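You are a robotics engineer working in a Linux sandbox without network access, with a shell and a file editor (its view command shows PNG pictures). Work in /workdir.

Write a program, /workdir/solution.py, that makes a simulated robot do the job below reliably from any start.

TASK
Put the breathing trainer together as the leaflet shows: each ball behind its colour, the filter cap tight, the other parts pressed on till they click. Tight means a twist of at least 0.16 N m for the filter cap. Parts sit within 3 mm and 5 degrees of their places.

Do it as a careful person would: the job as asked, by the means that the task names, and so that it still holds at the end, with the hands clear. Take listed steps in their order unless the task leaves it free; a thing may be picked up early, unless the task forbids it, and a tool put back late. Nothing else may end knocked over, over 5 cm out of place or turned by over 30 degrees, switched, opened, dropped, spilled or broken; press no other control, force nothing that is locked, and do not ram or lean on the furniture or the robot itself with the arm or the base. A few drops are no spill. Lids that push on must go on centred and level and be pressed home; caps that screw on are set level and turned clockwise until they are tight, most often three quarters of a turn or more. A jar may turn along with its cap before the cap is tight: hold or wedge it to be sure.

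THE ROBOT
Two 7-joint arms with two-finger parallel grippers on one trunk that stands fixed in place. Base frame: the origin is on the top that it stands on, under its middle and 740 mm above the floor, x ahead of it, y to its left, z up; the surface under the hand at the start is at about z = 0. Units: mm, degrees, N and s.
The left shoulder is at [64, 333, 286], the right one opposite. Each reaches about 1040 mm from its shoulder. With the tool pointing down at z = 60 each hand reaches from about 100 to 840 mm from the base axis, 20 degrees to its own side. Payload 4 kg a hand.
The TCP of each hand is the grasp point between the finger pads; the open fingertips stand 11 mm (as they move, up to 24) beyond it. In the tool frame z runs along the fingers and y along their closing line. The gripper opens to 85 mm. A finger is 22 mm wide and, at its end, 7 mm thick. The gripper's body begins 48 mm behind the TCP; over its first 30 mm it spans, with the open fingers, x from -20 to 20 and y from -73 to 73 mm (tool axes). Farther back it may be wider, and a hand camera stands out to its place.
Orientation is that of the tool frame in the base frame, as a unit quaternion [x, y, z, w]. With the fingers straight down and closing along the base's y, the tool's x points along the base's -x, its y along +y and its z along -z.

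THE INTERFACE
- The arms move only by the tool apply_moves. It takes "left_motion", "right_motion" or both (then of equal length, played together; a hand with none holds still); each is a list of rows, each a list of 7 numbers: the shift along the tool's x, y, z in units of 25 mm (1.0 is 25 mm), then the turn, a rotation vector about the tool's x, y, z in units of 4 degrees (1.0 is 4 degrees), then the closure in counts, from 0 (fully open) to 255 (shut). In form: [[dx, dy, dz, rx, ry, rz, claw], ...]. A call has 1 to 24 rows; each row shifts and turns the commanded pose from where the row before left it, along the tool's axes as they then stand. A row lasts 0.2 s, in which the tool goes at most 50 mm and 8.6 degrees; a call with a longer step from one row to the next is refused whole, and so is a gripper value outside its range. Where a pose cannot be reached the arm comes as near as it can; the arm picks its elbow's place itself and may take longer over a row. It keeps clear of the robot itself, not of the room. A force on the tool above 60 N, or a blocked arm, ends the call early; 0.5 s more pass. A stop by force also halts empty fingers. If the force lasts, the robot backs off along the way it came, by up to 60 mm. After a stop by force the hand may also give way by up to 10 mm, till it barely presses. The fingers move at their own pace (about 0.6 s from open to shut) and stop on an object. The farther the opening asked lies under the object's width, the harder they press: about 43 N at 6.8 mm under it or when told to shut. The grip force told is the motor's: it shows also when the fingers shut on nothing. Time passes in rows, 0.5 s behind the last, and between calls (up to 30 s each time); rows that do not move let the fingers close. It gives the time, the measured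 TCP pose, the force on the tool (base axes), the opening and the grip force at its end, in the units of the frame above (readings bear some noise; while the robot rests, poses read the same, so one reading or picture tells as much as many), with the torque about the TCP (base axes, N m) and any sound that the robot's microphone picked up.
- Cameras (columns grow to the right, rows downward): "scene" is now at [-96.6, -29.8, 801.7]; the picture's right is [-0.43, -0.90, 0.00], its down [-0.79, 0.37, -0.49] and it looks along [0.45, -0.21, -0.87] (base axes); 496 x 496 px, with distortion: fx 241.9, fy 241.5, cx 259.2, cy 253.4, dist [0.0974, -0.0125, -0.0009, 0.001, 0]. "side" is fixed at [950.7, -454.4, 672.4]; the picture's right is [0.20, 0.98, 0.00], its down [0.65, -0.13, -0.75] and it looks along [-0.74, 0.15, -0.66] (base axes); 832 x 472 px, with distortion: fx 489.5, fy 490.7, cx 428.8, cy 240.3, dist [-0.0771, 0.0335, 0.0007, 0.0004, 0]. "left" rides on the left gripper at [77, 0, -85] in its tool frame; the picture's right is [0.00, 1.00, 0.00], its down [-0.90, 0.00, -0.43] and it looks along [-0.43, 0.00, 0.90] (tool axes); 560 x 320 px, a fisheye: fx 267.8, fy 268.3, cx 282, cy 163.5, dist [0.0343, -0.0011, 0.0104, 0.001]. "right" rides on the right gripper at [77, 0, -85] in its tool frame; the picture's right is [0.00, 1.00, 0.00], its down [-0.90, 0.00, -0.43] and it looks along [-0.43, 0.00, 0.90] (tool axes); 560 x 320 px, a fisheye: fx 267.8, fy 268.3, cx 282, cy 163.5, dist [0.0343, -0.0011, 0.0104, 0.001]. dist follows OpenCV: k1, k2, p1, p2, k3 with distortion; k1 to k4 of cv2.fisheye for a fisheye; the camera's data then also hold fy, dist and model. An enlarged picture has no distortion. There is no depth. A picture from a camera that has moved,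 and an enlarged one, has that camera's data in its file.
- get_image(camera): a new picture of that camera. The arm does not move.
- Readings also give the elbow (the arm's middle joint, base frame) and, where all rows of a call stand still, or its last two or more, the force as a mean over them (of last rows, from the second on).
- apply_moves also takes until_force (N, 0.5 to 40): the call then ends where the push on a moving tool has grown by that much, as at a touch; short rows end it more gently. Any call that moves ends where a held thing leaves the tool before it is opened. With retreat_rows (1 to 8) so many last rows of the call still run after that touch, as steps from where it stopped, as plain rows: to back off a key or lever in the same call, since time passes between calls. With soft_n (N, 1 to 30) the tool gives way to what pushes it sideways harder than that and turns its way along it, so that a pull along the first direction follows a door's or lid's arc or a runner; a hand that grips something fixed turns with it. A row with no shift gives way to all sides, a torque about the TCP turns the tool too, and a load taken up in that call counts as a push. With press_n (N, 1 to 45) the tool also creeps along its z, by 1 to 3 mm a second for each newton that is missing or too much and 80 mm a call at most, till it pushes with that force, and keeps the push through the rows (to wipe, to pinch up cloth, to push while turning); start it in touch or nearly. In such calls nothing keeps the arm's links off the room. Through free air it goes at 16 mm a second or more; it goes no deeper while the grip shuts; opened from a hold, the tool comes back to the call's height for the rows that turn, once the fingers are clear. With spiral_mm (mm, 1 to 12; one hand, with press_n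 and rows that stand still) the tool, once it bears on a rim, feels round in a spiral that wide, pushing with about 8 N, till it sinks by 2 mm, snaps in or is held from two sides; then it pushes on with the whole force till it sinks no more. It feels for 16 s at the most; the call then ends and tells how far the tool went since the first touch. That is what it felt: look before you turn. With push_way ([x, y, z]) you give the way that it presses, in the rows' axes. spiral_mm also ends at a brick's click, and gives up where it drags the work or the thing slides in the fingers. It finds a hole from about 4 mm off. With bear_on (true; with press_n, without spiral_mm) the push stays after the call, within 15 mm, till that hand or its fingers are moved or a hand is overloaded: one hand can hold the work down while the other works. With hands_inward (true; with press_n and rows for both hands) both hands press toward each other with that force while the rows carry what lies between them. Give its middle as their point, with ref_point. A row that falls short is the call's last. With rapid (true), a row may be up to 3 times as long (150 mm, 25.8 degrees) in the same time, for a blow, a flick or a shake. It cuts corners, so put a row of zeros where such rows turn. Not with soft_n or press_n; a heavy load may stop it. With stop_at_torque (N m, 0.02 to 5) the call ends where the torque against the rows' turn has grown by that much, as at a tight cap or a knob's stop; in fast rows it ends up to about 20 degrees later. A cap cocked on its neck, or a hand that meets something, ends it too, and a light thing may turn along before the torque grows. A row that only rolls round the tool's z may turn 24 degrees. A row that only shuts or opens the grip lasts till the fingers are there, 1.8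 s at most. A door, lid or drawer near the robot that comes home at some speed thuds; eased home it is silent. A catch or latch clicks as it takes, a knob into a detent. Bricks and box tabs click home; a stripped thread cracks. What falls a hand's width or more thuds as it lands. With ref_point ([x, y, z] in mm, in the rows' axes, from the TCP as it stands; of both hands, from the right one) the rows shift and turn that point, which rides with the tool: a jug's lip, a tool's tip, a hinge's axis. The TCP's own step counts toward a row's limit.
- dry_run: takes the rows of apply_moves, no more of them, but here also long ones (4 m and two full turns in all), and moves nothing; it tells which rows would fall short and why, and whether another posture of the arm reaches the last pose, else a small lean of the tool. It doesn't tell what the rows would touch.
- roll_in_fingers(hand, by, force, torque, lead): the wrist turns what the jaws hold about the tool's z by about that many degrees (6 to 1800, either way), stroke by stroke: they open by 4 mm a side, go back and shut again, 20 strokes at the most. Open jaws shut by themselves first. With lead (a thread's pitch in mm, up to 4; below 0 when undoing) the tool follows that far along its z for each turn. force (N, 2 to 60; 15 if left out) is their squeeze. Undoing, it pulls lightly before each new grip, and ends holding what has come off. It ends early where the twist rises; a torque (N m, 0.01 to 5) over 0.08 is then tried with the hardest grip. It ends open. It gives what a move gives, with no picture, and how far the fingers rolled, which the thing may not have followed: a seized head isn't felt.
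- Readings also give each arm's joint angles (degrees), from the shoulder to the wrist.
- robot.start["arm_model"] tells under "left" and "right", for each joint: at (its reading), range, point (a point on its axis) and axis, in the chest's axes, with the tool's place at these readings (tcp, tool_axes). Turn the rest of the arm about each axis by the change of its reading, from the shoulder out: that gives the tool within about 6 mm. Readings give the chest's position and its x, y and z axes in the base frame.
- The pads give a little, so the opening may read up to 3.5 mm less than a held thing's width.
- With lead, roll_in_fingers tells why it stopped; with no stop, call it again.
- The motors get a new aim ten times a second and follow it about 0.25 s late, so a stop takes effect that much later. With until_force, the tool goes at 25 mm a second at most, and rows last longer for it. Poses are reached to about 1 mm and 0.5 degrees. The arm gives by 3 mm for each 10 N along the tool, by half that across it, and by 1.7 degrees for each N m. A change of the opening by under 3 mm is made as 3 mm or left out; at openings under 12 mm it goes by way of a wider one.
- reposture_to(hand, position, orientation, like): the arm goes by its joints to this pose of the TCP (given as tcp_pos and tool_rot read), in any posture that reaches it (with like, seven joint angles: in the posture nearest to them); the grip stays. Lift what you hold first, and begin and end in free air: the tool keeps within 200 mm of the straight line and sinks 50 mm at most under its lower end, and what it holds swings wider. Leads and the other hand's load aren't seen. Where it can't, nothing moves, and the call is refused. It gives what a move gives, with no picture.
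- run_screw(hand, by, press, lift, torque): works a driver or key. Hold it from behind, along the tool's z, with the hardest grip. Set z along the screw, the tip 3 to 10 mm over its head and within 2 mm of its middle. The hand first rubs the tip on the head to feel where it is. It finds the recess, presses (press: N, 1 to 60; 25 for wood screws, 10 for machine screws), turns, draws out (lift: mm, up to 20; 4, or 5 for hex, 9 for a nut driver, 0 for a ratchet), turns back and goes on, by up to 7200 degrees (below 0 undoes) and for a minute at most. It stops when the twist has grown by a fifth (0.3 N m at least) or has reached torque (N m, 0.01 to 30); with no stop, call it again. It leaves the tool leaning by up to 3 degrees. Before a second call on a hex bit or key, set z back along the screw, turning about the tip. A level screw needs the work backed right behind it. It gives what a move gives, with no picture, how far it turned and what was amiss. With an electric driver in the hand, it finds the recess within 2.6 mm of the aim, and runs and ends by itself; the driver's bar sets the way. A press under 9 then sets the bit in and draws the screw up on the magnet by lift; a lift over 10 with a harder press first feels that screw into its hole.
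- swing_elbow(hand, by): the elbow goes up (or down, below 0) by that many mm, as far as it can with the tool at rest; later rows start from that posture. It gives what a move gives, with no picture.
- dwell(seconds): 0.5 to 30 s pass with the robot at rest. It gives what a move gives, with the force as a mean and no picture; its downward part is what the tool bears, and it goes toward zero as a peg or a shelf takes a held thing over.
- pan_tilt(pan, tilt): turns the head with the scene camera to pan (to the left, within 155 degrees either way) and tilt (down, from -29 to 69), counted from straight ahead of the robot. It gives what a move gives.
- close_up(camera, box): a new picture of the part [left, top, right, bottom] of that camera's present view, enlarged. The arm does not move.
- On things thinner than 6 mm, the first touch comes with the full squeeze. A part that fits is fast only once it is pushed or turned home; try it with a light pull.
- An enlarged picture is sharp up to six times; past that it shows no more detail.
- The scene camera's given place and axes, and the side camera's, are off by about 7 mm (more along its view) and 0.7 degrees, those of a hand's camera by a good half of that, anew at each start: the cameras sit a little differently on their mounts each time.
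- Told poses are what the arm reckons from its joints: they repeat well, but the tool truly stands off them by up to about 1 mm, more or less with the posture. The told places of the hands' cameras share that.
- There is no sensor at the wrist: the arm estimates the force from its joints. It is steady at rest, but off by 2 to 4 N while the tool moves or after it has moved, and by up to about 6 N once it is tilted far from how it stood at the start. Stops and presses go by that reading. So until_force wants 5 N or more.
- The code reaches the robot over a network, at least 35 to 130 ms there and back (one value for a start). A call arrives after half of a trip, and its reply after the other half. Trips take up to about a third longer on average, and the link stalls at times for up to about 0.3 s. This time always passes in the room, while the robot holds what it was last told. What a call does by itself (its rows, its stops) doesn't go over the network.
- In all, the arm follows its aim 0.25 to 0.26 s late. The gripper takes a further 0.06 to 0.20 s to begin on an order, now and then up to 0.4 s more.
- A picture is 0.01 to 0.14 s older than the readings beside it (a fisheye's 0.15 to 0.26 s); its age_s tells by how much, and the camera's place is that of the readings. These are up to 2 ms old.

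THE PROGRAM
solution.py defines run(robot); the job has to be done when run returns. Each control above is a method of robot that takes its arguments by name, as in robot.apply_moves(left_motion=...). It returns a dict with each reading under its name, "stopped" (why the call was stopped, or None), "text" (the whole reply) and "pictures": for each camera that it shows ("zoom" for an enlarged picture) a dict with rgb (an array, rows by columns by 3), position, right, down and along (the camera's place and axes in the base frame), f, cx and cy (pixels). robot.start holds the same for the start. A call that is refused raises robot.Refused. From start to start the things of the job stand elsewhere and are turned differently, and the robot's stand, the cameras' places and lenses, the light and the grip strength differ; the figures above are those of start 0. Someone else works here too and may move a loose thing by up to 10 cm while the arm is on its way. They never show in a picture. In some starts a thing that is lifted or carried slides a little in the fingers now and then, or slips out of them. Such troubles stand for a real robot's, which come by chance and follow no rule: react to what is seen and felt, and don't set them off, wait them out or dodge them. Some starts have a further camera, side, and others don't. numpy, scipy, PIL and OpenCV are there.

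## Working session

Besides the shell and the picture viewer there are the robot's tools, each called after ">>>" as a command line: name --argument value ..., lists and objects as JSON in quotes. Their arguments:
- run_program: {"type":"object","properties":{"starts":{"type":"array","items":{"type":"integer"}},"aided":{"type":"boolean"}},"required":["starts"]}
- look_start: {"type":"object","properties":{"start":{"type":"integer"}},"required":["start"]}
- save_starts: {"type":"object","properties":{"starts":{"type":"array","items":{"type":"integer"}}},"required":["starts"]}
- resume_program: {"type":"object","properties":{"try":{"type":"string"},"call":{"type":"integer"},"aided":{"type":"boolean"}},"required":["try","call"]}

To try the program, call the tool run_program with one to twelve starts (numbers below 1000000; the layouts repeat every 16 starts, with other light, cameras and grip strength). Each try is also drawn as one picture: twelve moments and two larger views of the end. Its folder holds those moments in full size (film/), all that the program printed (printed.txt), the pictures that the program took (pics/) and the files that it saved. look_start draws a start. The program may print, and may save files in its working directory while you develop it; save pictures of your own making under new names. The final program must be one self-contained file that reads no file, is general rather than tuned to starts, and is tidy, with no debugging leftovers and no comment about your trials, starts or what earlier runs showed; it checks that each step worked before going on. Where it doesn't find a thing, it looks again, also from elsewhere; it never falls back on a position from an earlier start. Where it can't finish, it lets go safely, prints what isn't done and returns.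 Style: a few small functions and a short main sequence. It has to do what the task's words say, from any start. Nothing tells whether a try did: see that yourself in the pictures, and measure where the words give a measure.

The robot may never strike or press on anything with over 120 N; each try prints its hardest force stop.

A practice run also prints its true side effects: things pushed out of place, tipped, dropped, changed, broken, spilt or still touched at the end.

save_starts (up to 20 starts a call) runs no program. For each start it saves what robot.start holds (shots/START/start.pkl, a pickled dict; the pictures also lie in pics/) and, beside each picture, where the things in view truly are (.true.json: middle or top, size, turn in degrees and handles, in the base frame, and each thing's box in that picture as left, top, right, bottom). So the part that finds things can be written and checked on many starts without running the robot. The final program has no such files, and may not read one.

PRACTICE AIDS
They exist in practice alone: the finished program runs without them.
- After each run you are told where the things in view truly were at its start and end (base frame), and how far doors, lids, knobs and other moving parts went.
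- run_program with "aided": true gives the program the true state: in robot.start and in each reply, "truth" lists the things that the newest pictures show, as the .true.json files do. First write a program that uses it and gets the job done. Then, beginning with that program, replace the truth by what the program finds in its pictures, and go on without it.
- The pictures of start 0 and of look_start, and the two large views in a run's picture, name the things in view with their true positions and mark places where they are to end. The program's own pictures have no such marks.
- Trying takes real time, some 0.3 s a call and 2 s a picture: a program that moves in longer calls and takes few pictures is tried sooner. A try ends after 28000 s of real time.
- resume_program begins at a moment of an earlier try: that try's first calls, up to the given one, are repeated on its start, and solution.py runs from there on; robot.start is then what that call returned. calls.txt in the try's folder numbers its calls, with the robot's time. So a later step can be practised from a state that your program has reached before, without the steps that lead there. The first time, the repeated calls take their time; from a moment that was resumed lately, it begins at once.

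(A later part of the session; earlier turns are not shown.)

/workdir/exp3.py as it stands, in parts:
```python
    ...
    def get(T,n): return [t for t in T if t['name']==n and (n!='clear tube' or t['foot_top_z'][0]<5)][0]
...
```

```bash
cd /workdir && cat mont.py && cat > data.py <<'E'
import json,glob,numpy as np,cv2,pickle
def load(run):
    M=json.load(open(f'runs/{run}/meta.json')); F=sorted(glob.glob(f'runs/{run}/pics/*_zoom.png'),key=lambda f:int(f.split('/')[-1].split('_')[0]))
    out=[]
    for m,f in zip(M,F):
        c=json.load(open(f[:-4]+'.json')); c['rgb']=cv2.imread(f)[...,::-1].copy(); m['pic']=c; m['file']=f; out.append(m)
    return out
RUNS=['012_start%d'%i for i in (1,3,4,6,10,13)]
E
python -c "
from data import *
D=load('012_start1'); print(len(D))
for d in D[:20]: print(d['tag'],d['file'],d['pic']['rgb'].shape,{k:v for k,v in d['pic'].items() if k!='rgb'})
print(D[1]['truth'])
"
python mont.py 4 420 $(ls runs/012_start1/pics/*_zoom.png | head -16)
```

```text
import cv2,glob,sys,numpy as np
# mont.py out cols size files...
cols=int(sys.argv[1]);S=int(sys.argv[2]);fs=sys.argv[3:]
I=[]
for f in fs:
    m=cv2.imread(f);k=S/max(m.shape[:2]);m=cv2.resize(m,None,fx=k,fy=k,interpolation=cv2.INTER_AREA if k<1 else cv2.INTER_CUBIC)
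    cv2.putText(m,f.split('/')[-1][:-4][:22],(3,14),0,.5,(0,255,255),1);I.append(m)
H=max(m.shape[0] for m in I);W=max(m.shape[1] for m in I)
o=np.zeros((H*((len(I)+cols-1)//cols),W*cols,3),np.uint8)
for i,m in enumerate(I):o[i//cols*H:i//cols*H+m.shape[0],i%cols*W:i%cols*W+m.shape[1]]=m
cv2.imwrite('/tmp/m.png',o)
69
scene runs/012_start1/pics/002_zoom.png (496, 496, 3) {'position': [-85.9, -26.8, 811.0], 'right': [-0.3403, -0.9403, 0.0], 'down': [-0.7539, 0.2728, -0.5977], 'along': [0.562, -0.2034, -0.8017], 'f': 559.5, 'cx': 250.4, 'cy': 248.9, 'age_s': 0.094}
cal runs/012_start1/pics/007_zoom.png (560, 560, 3) {'position': [317.2, -311.6, 344.9], 'right': [-0.0022, -1.0, -0.001], 'down': [-0.9637, 0.0018, 0.2673], 'along': [-0.2673, 0.0016, -0.9637], 'f': 818.8, 'cx': 281.5, 'cy': 443.2, 'age_s': 0.218}
cal runs/012_start1/pics/011_zoom.png (560, 560, 3) {'position': [284.3, -314.6, 345.9], 'right': [-1.0, 0.0016, 0.0022], 'down': [0.0019, 0.9828, 0.185], 'along': [-0.0018, 0.185, -0.9828], 'f': 818.8, 'cx': 281.5, 'cy': 443.2, 'age_s': 0.22}
cal runs/012_start1/pics/014_zoom.png (560, 560, 3) {'position': [368.8, -455.5, 300.3], 'right': [-0.8645, -0.5025, -0.0012], 'down': [-0.3832, 0.6579, 0.6484], 'along': [-0.3251, 0.561, -0.7614], 'f': 819.9, 'cx': 278.1, 'cy': 440.0, 'age_s': 0.207}
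cal runs/012_start1/pics/019_zoom.png (560, 560, 3) {'position': [329.8, -149.0, 300.4], 'right': [0.9661, -0.2583, -0.0039], 'down': [-0.1938, -0.7343, 0.6505], 'along': [-0.1709, -0.6278, -0.7594], 'f': 818.8, 'cx': 281.5, 'cy': 443.2, 'age_s': 0.216}
cal runs/012_start1/pics/023_zoom.png (560, 560, 3) {'position': [285.0, -307.6, 346.2], 'right': [0.9665, 0.2566, 0.0007], 'down': [0.2525, -0.9514, 0.1765], 'along': [0.046, -0.1705, -0.9843], 'f': 820.5, 'cx': 281.7, 'cy': 436.2, 'age_s': 0.203}
cal runs/012_start1/pics/027_zoom.png (560, 560, 3) {'position': [452.6, -311.8, 300.3], 'right': [0.0026, -1.0, 0.002], 'down': [-0.7617, -0.0006, 0.6479], 'along': [-0.6479, -0.0032, -0.7617], 'f': 819.4, 'cx': 285.2, 'cy': 439.8, 'age_s': 0.23}
survey runs/012_start1/pics/031_zoom.png (560, 560, 3) {'position': [346.2, -648.3, 442.3], 'right': [-0.7103, -0.7038, -0.0073], 'down': [-0.5751, 0.5743, 0.5827], 'along': [-0.4059, 0.4181, -0.8127], 'f': 646.5, 'cx': 278.3, 'cy': 415.3, 'age_s': 0.228}
survey runs/012_start1/pics/035_zoom.png (560, 560, 3) {'position': [478.2, -239.4, 443.3], 'right': [0.2562, -0.9666, 0.0034], 'down': [-0.7874, -0.2068, 0.5806], 'along': [-0.5606, -0.1514, -0.8141], 'f': 650.3, 'cx': 283.0, 'cy': 416.1, 'age_s': 0.211}
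survey runs/012_start1/pics/039_zoom.png (560, 560, 3) {'position': [189.5, 76.7, 444.8], 'right': [0.9673, -0.2537, -0.0007], 'down': [-0.2064, -0.7884, 0.5795], 'along': [-0.1476, -0.5604, -0.8149], 'f': 649.3, 'cx': 282.8, 'cy': 418.9, 'age_s': 0.204}
survey runs/012_start1/pics/042_zoom.png (560, 560, 3) {'position': [-51.8, 40.1, 454.5], 'right': [0.9007, 0.4346, 0.0019], 'down': [0.3661, -0.7611, 0.5355], 'along': [0.2341, -0.4815, -0.8446], 'f': 645.8, 'cx': 443.3, 'cy': 409.3, 'age_s': 0.201}
survey runs/012_start1/pics/046_zoom.png (560, 560, 3) {'position': [174.5, -53.6, 462.5], 'right': [0.9676, -0.2526, -0.0018], 'down': [-0.2493, -0.9538, -0.1675], 'along': [0.0407, 0.1625, -0.9859], 'f': 651.4, 'cx': 276.8, 'cy': 413.4, 'age_s': 0.198}
survey runs/012_start1/pics/049_zoom.png (560, 560, 3) {'position': [317.9, -182.9, 463.6], 'right': [0.4952, -0.8688, -0.0014], 'down': [-0.857, -0.4883, -0.1647], 'along': [0.1424, 0.0827, -0.9864], 'f': 653.9, 'cx': 284.6, 'cy': 416.8, 'age_s': 0.211}
survey runs/012_start1/pics/053_zoom.png (560, 560, 3) {'position': [356.6, -368.8, 463.7], 'right': [-0.2591, -0.9658, -0.002], 'down': [-0.9529, 0.256, -0.1622], 'along': [0.1572, -0.0401, -0.9868], 'f': 653.9, 'cx': 278.1, 'cy': 416.7, 'age_s': 0.223}
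survey runs/012_start1/pics/056_zoom.png (560, 560, 3) {'position': [240.7, -566.6, 464.1], 'right': [-0.7075, -0.7067, -0.0], 'down': [-0.6968, 0.6977, -0.1666], 'along': [0.1178, -0.1178, -0.986], 'f': 655.0, 'cx': 281.3, 'cy': 415.2, 'age_s': 0.202}
hover air filter runs/012_start1/pics/059_zoom.png (560, 560, 3) {'position': [423.3, -534.1, 185.4], 'right': [-0.5008, -0.8656, 0.0024], 'down': [-0.7447, 0.4323, 0.5085], 'along': [-0.4412, 0.2528, -0.8611], 'f': 798.1, 'cx': 288.6, 'cy': 346.2, 'age_s': 0.221}
held air filter runs/012_start1/pics/066_zoom.png (560, 560, 3) {'position': [402.7, -381.7, 179.9], 'right': [-0.1726, -0.985, -0.006], 'down': [-0.8504, 0.146, 0.5054], 'along': [-0.4969, 0.0923, -0.8629], 'f': 1025.8, 'cx': 283.9, 'cy': 106.4, 'age_s': 0.205}
seat air filter runs/012_start1/pics/067_zoom.png (560, 560, 3) {'position': [402.7, -381.6, 179.9], 'right': [-0.1728, -0.9849, -0.0059], 'down': [-0.8503, 0.1462, 0.5055], 'along': [-0.497, 0.0924, -0.8628], 'f': 385.9, 'cx': 281.0, 'cy': 297.8, 'age_s': 0.218}
after air filter runs/012_start1/pics/073_zoom.png (560, 560, 3) {'position': [403.7, -381.9, 201.7], 'right': [-0.1817, -0.9834, -0.0014], 'down': [-0.8464, 0.1557, 0.5094], 'along': [-0.5007, 0.0937, -0.8605], 'f': 451.8, 'cx': 283.5, 'cy': 348.5, 'age_s': 0.22}
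hover filter cap runs/012_start1/pics/075_zoom.png (560, 560, 3) {'position': [497.1, -433.7, 179.1], 'right': [-0.1747, -0.9846, 0.0021], 'down': [-0.8444, 0.1509, 0.514], 'along': [-0.5064, 0.0881, -0.8578], 'f': 739.7, 'cx': 279.8, 'cy': 315.2, 'age_s': 0.223}
[{'name': 'trainer base', 'centre': [285.0, -311.0, 17.0], 'size': [166.0, 106.0, 34.0], 'yaw': -32.0, 'tilt': 0, 'foot_top_z': [0.0, 34.0]}, {'name': 'red ball', 'centre': [148.0, -245.0, 22.0], 'size': [25.0, 25.0, 25.0], 'yaw': 64.0, 'tilt': 0, 'foot_top_z': [9.0, 34.0]}, {'name': 'yellow ball', 'centre': [58.0, -202.0, 22.0], 'size': [25.0, 25.0, 25.0], 'yaw': 64.0, 'tilt': 0, 'foot_top_z': [9.0, 34.0]}, {'name': 'green ball', 'centre': [103.0, -223.0, 22.0], 'size': [25.0, 25.0, 25.0], 'yaw': 64.0, 'tilt': 0, 'foot_top_z': [9.0, 34.0]}, {'name': 'air filter', 'centre': [350.0, -490.0, 12.0], 'size': [22.0, 22.0, 24.0], 'yaw': 46.0, 'tilt': 0, 'foot_top_z': [0.0, 24.0]}, {'name': 'clear tube', 'centre': [164.0, -145.0, 53.0], 'size': [32.0, 32.0, 105.0], 'yaw': -23.0, 'tilt': 0, 'foot_top_z': [0.0, 105.0]}, {'name': 'clear tube', 'centre': [210.0, -110.0, 53.0], 'size': [32.0, 32.0, 105.0], 'yaw': -55.0, 'tilt': 0, 'foot_top_z': [0.0, 105.0]}, {'name': 'clear tube', 'centre': [232.0, -12.0, 53.0], 'size': [32.0, 32.0, 105.0], 'yaw': -75.0, 'tilt': 0, 'foot_top_z': [0.0, 105.0]}, {'name': 'air pipe', 'centre': [401.0, -279.0, 53.0], 'size': [19.0, 19.0, 105.0], 'yaw': -45.0, 'tilt': 0, 'foot_top_z': [0.0, 105.0]}, {'name': 'top bridge', 'centre': [553.0, -469.0, 11.0], 'size': [156.0, 38.0, 22.0], 'yaw': -63.0, 'tilt': 0, 'foot_top_z': [0.0, 22.0]}, {'name': 'filter cap', 'centre': [413.0, -419.0, 22.0], 'size': [39.0, 39.0, 44.0], 'yaw': 66.0, 'tilt': 0, 'foot_top_z': [0.0, 44.0]}, {'name': 'ribbed connector',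 'centre': [448.0, -571.0, 25.0], 'size': [23.0, 23.0, 50.0], 'yaw': -76.0, 'tilt': 0, 'foot_top_z': [0.0, 50.0]}, {'name': 'mouthpiece', 'centre': [185.0, -473.0, 17.0], 'size': [28.0, 28.0, 34.0], 'yaw': -46.0, 'tilt': 0, 'foot_top_z': [0.0, 35.0]}, {'name': 'dust cap', 'centre': [311.0, -617.0, 8.0], 'size': [24.0, 24.0, 16.0], 'yaw': -76.0, 'tilt': 0, 'foot_top_z': [0.0, 17.0]}, {'name': 'ball rest', 'centre': [103.0, -223.0, 6.0], 'size': [150.0, 44.0, 12.0], 'yaw': -26.0, 'tilt': 0, 'foot_top_z': [0.0, 12.0]}, {'name': 'leaflet', 'centre': [550.0, -197.0, 133.0], 'size': [420.0, 193.0, 265.0], 'yaw': -40.0, 'tilt': 0, 'foot_top_z': [0.0, 265.0]}]
```

View /tmp/m.png

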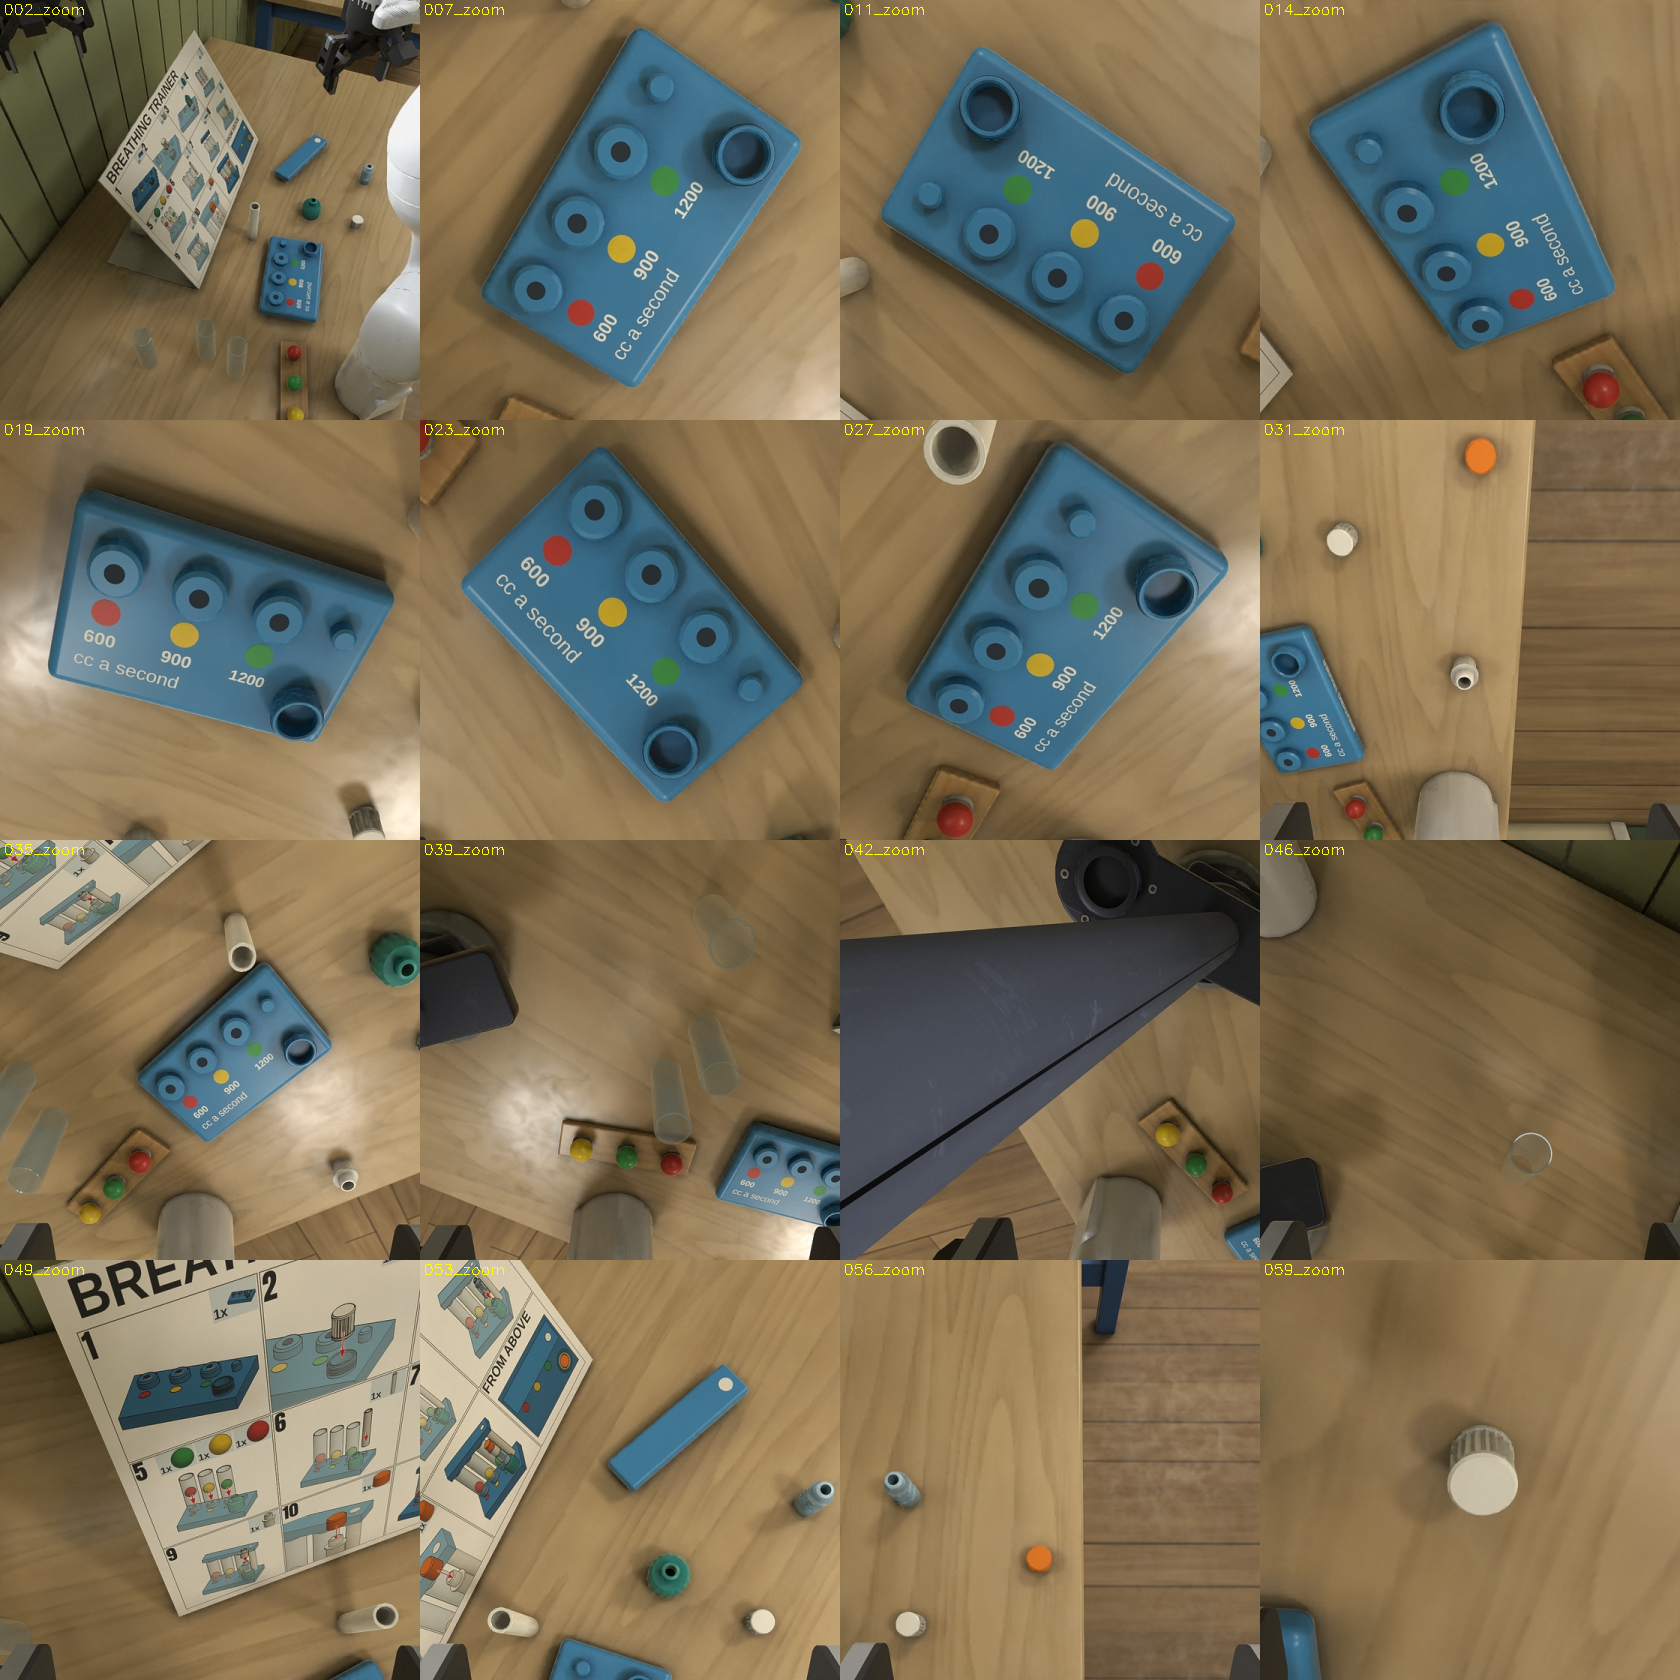

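```bash
cd /workdir && python mont.py 8 240 $(ls runs/012_start3/pics/*_zoom.png | tail -n +16)
```

```text
(no output)
```

View /tmp/m.png

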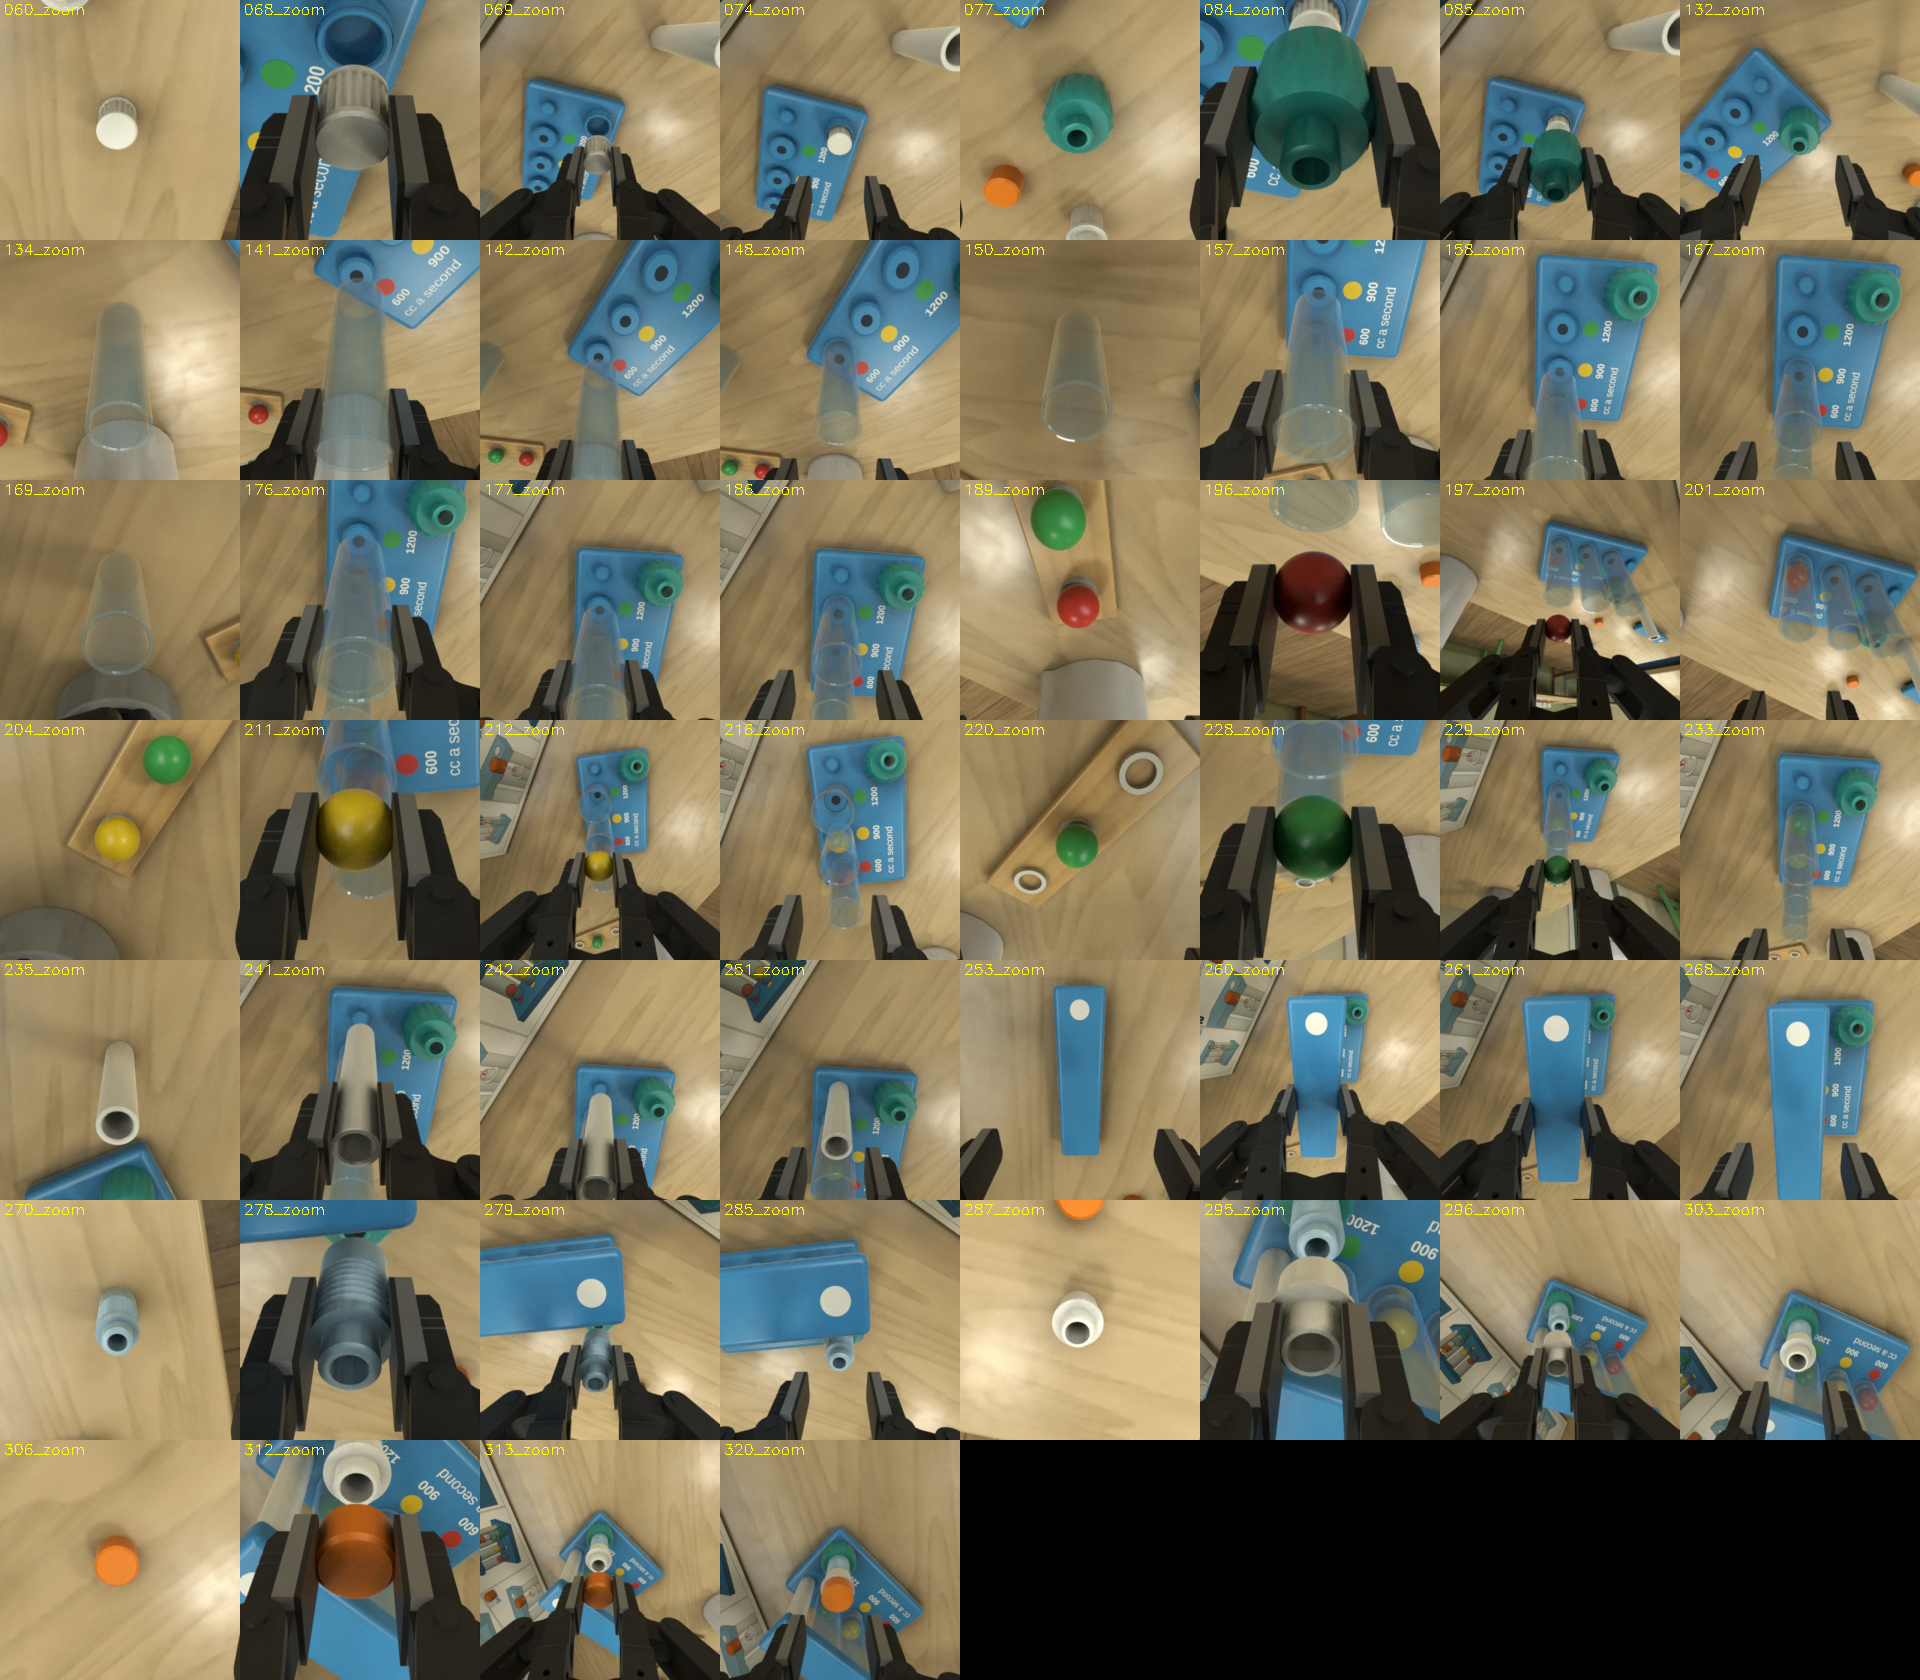

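```bash
cd /workdir && ls shots/0 shots/0/pics && cat > /tmp/pl.py <<'E'
import json,glob,numpy as np,cv2
im=np.full((1000,1300,3),255,np.uint8)
def px(p): return (int(400-p[1]*1.0+0),int(850-p[0]))
col={'trainer base':(200,100,0),'clear tube':(200,200,0),'air pipe':(0,0,0),'top bridge':(255,0,0),'air filter':(120,120,120),'filter cap':(0,140,0),'ribbed connector':(255,150,150),'mouthpiece':(200,0,200),'dust cap':(0,140,255),'red ball':(0,0,255),'yellow ball':(0,220,220),'green ball':(0,255,0)}
for s in range(16):
    T={}
    for f in glob.glob(f'shots/{s}/pics/*.true.json'):
        J=json.load(open(f)); J=J if isinstance(J,list) else J.get('things',J)
        for t in J: T[(t['name'],tuple(t['centre']))]=t
    m=-1 if s==4 else 1
    b=[t for t in T.values() if t['name']=='trainer base'][0]; l=[t for t in T.values() if t['name']=='leaflet'][0]
    a=np.radians(b['yaw']); d=np.array(l['centre'][:2])-b['centre'][:2]
    print(s,len(T),b['centre'],b['yaw'],'leaf',l['centre'],l['yaw'],'rel',np.round([d@[np.cos(a),np.sin(a)],d@[-np.sin(a),np.cos(a)]]))
    for t in T.values():
        c=np.array(t['centre'])*[1,m,1]
        if t['name'] in col: cv2.circle(im,px(c),5,col[t['name']],-1)
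        if t['name']=='leaflet':
            a=np.radians(t['yaw']); x=np.array([np.cos(a),np.sin(a),0])*[1,m,1]; y=np.array([-np.sin(a),np.cos(a),0])*[1,m,1]
            cv2.line(im,px(c-97*y-210*x),px(c-97*y+210*x),(180,180,180),1)
cv2.circle(im,px((60,-330)),50,(0,0,0),2);cv2.circle(im,px((0,0)),55,(0,0,0),2)
for r in (200,400,600): cv2.circle(im,px((60,-330)),r,(220,220,220),1)
cv2.imwrite('/tmp/m.png',im)
E
python /tmp/pl.py
```

```text
shots/0:
pics
start.pkl

shots/0/pics:
000_left.json
000_left.png
000_left.true.json
000_right.json
000_right.png
000_right.true.json
000_scene.json
000_scene.png
000_scene.true.json
000_side.json
000_side.png
000_side.true.json
0 16 [254.0, -342.0, 17.0] -25.0 leaf [561.0, -161.0, 133.0] -47.0 rel [202. 294.]
1 15 [285.0, -311.0, 17.0] -32.0 leaf [550.0, -197.0, 133.0] -40.0 rel [164. 237.]
2 16 [306.0, -320.0, 17.0] -39.0 leaf [518.0, -114.0, 133.0] -31.0 rel [ 35. 294.]
3 16 [325.0, -299.0, 17.0] -15.0 leaf [523.0, -168.0, 133.0] -49.0 rel [157. 178.]
4 16 [230.0, 303.0, 17.0] -158.0 leaf [472.0, 63.0, 133.0] -128.0 rel [-134.  313.]
5 15 [268.0, -362.0, 17.0] -36.0 leaf [441.0, -68.0, 133.0] -35.0 rel [-33. 340.]
6 15 [260.0, -265.0, 17.0] -84.0 leaf [505.0, -148.0, 133.0] -48.0 rel [-91. 256.]
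7 15 [252.0, -298.0, 17.0] -23.0 leaf [432.0, -123.0, 133.0] -45.0 rel [ 97. 231.]
8 15 [287.0, -320.0, 17.0] -10.0 leaf [539.0, -158.0, 133.0] -53.0 rel [220. 203.]
9 15 [286.0, -295.0, 17.0] -18.0 leaf [369.0, -46.0, 133.0] -37.0 rel [  2. 262.]
10 15 [250.0, -280.0, 17.0] -71.0 leaf [393.0, -83.0, 133.0] -44.0 rel [-140.  199.]
11 16 [334.0, -359.0, 17.0] -47.0 leaf [535.0, -121.0, 133.0] -36.0 rel [-37. 309.]
12 15 [270.0, -310.0, 17.0] -27.0 leaf [524.0, -199.0, 133.0] -40.0 rel [176. 214.]
13 15 [230.0, -288.0, 17.0] -61.0 leaf [499.0, -153.0, 133.0] -51.0 rel [ 12. 301.]
14 15 [299.0, -309.0, 17.0] -57.0 leaf [495.0, -148.0, 133.0] -44.0 rel [-28. 252.]
15 16 [309.0, -293.0, 17.0] -19.0 leaf [533.0, -167.0, 133.0] -58.0 rel [171. 192.]
```

View /tmp/m.png

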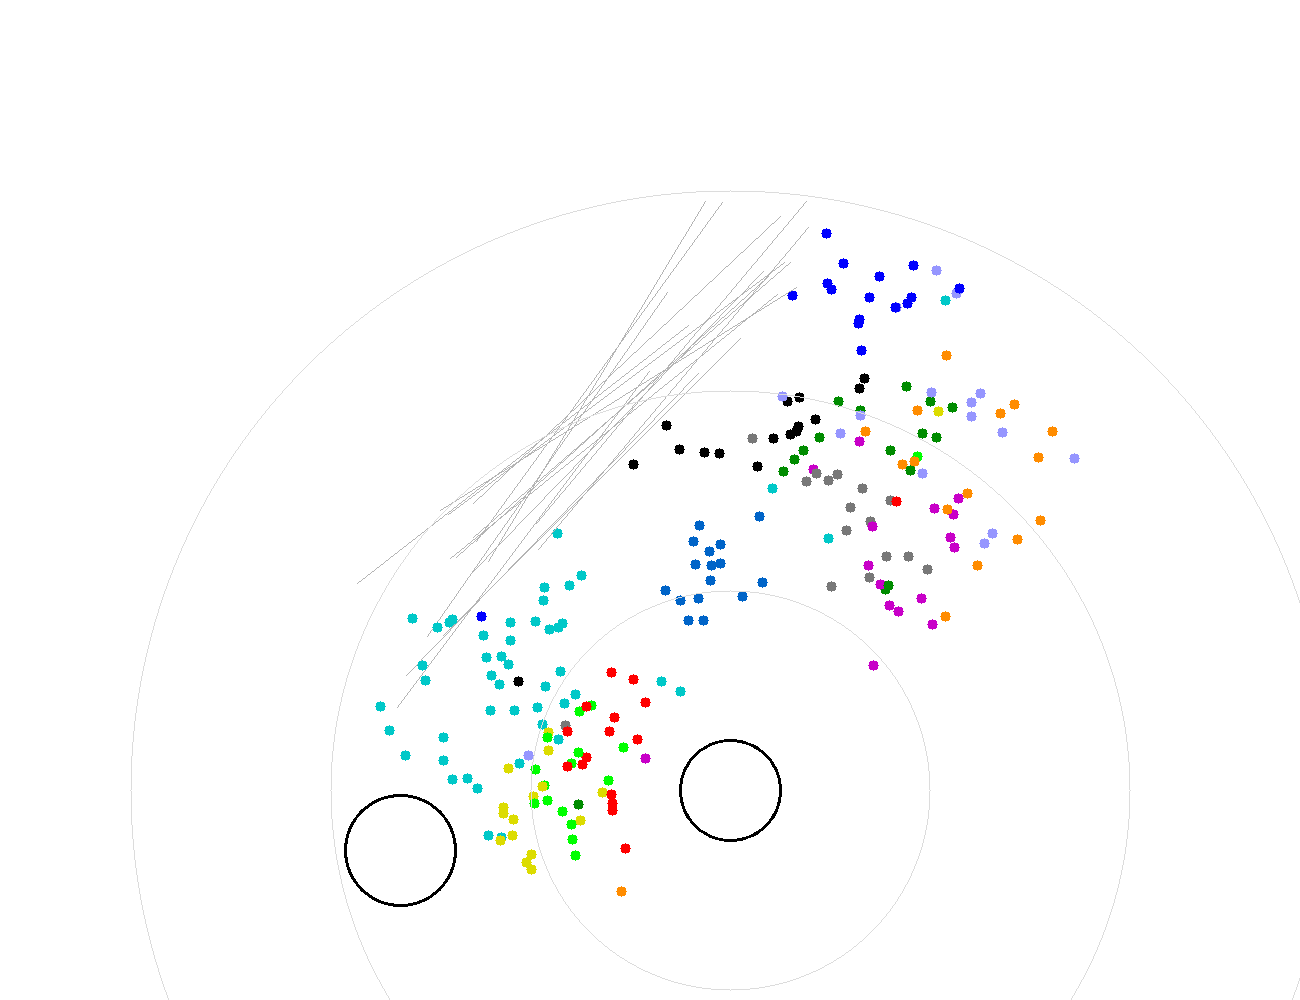

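```bash
cd /workdir && cat > geom.py <<'E'
import numpy as np
import cv2
from scipy.ndimage import gaussian_filter1d
from scipy.spatial.transform import Rotation as Rot

UP = np.array([0., 0., 1.])


def flat(deg):
    a = np.radians(deg)
    return np.stack([np.cos(a), np.sin(a), 0 * a], -1)


def bearing(v):
    return np.degrees(np.arctan2(v[..., 1], v[..., 0]))


def wrap(deg):
    return (deg + 180) % 360 - 180


def norm(v):
    return np.linalg.norm(v, axis=-1)


def unit(v):
    return v / (norm(v)[..., None] + 1e-12)


def dot(a, b):
    return (a * b).sum(-1)


def turn(vector):
    return Rot.from_rotvec(vector, degrees=True).as_matrix()


def solid(z0, z1, r, x=0, y=0, hx=0, hy=0, soft=0):
    """An upright cylinder at (x, y), stretched to a box by hx and hy, its rims rounded by soft."""
    return x, y, z0, z1, r, hx, hy, soft


TUBE_X = {'red ball': -58, 'yellow ball': -16, 'green ball': 26}
SHAPES = {
    'base': [solid(0, 20, 5, hx=78, hy=48, soft=4.5), solid(20, 29, 6.5, 62, 26), solid(20, 34, 15, 58, -28), solid(34, 34, 11.8, 58, -28)]
    + [s for x in TUBE_X.values() for s in (solid(20, 28, 14, x, 26), solid(30, 30, 5, x, 26), solid(20.3, 20.3, 7.5, x, -1))],
    'bridge': [solid(0, 22, 4, hx=74, hy=15, soft=3.5), solid(22.3, 22.3, 7, 62, 0)],
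    'filter': [solid(0, 24, 11)],
    'filter cap': [solid(0, 26.3, 19.5), solid(26.3, 32, 16), solid(32, 43, 8), solid(44, 44, 5)],
    'tube': [solid(0, 105, 16), solid(105, 105, 14.3)],
    'pipe': [solid(0, 105, 9.5), solid(105, 105, 7)],
    'connector': [solid(0, 40, 11.5), solid(40, 49, 8), solid(50, 50, 5)],
    'mouthpiece': [solid(0, 20, 11.4), solid(20, 22, 14), solid(22, 34.5, 8.9), solid(34.5, 34.5, 6.4)],
    'dust cap': [solid(0, 15, 12)],
    **{ball: [solid(0, 25, 12.5, soft=12.5)] for ball in TUBE_X}}


def gap(P, shape):
    """Signed distance of points from a solid."""
    x, y, z0, z1, r, hx, hy, soft = shape
    side = np.hypot((np.abs(P[..., 0] - x) - hx).clip(0), (np.abs(P[..., 1] - y) - hy).clip(0)) - r + soft
    end = np.abs(P[..., 2] - (z0 + z1) / 2) - (z1 - z0) / 2 + soft
    return np.hypot(side.clip(0), end.clip(0)) + np.maximum(side, end).clip(None, 0) - soft


def outline(shape, eye, step):
    """Points on the edges that a solid shows to the eye, and the outward normals across the line of sight."""
    x, y, z0, z1, r, hx, hy, soft = shape
    out = flat(np.linspace(0, 360, int(6.3 * r / step) + 6, endpoint=False))
    rim = out * (r - soft)
    if hx:
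        sides = [(h, h * [hx, hy, 0] + h * (r - soft) + np.abs(np.cross(UP, h)) * t)
                 for h, half in zip(flat(np.arange(0, 360, 90)), (hy, hx, hy, hx)) for t in np.arange(-half, half, step * 1.5)]
        out, rim = np.array(sides).transpose(1, 0, 2)
    edges = []
    for z, sign in ((z1 - soft, 1), (z0 + soft, -1))[:1 + (z1 > z0)]:
        P = rim + [x, y, z]
        N = unit(np.cross(eye - P, np.cross(out, UP)))
        shown = (N[:, 2] * sign >= 0) | (sign > soft)
        edges.append((P[shown] + soft * N[shown], N[shown]))
    away = eye - [x, y, eye[2]]
    if not hx and not soft and norm(away) > r:
        z = np.arange(z0 + step / 2, z1, step)[:, None] * UP
        for h in flat(bearing(away) + np.degrees(np.arccos(r / norm(away))) * np.array([-1, 1])):
            edges.append((z + h * r + [x, y, 0], h + 0 * z))
    return [np.concatenate(e) for e in zip(*edges)]


class Thing:
    """A part with the place of its foot and its axes."""

    def __init__(self, name, p, yaw=0.):
        self.name, self.p, self.R, self.shapes = name, np.array(p, float), turn(UP * yaw), SHAPES[name]

    def local(self, P):
        return (P - self.p) @ self.R

    def at(self, P):
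        return self.p + P @ self.R.T

    def gap(self, P):
        return np.min([gap(self.local(P), s) for s in self.shapes], 0)

    def hides(self, P, eye):
        P, eye, hidden = self.local(P), self.local(eye), False
        for s in self.shapes if self.name != 'tube' else []:
            t = ((np.linspace(s[2], s[3], 12)[:, None] - P[:, 2]) / (eye[2] - P[:, 2])).clip(0, 1)
            hidden |= (gap(P + t[..., None] * (eye - P), s) < -.2).any(0)
        return hidden

    def edges(self, eye, step=1.5):
        P, N = (np.concatenate(e) for e in zip(*(outline(s, self.local(eye), step) for s in self.shapes)))
        return self.at(P), N @ self.R.T
E
cat > /tmp/t1.py <<'E'
import sys; sys.path.insert(0,'/workdir')
from geom import *; from data import *
NAME={'trainer base':'base','top bridge':'bridge','air filter':'filter','clear tube':'tube','air pipe':'pipe','ribbed connector':'connector'}
D=load('012_start1'); ims=[]
for d in D[1:7]:
    c=d['pic']; C=np.array(c['position']); A=np.array([c['right'],c['down'],c['along']])
    t=[t for t in d['truth'] if t['name']=='trainer base'][0]; th=Thing('base',[*t['centre'][:2],0],t['yaw'])
    P,N=th.edges(C); k=~th.hides(P,C); P,N=P[k],N[k]
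    def pr(P): q=(P-C)@A.T; return q[:,:2]/q[:,2:]*c['f']+[c['cx'],c['cy']]
    im=c['rgb'][...,::-1].copy()
    for a,b in zip(pr(P),pr(P+N*1.5)): cv2.line(im,tuple(a.astype(int)),tuple(b.astype(int)),(0,255,255),1); cv2.circle(im,tuple(a.astype(int)),1,(0,0,255),-1)
    ims.append(im)
cv2.imwrite('/tmp/m.png',np.vstack([np.hstack(ims[:3]),np.hstack(ims[3:])]))
E
python /tmp/t1.py
```

```text
(no output)
```

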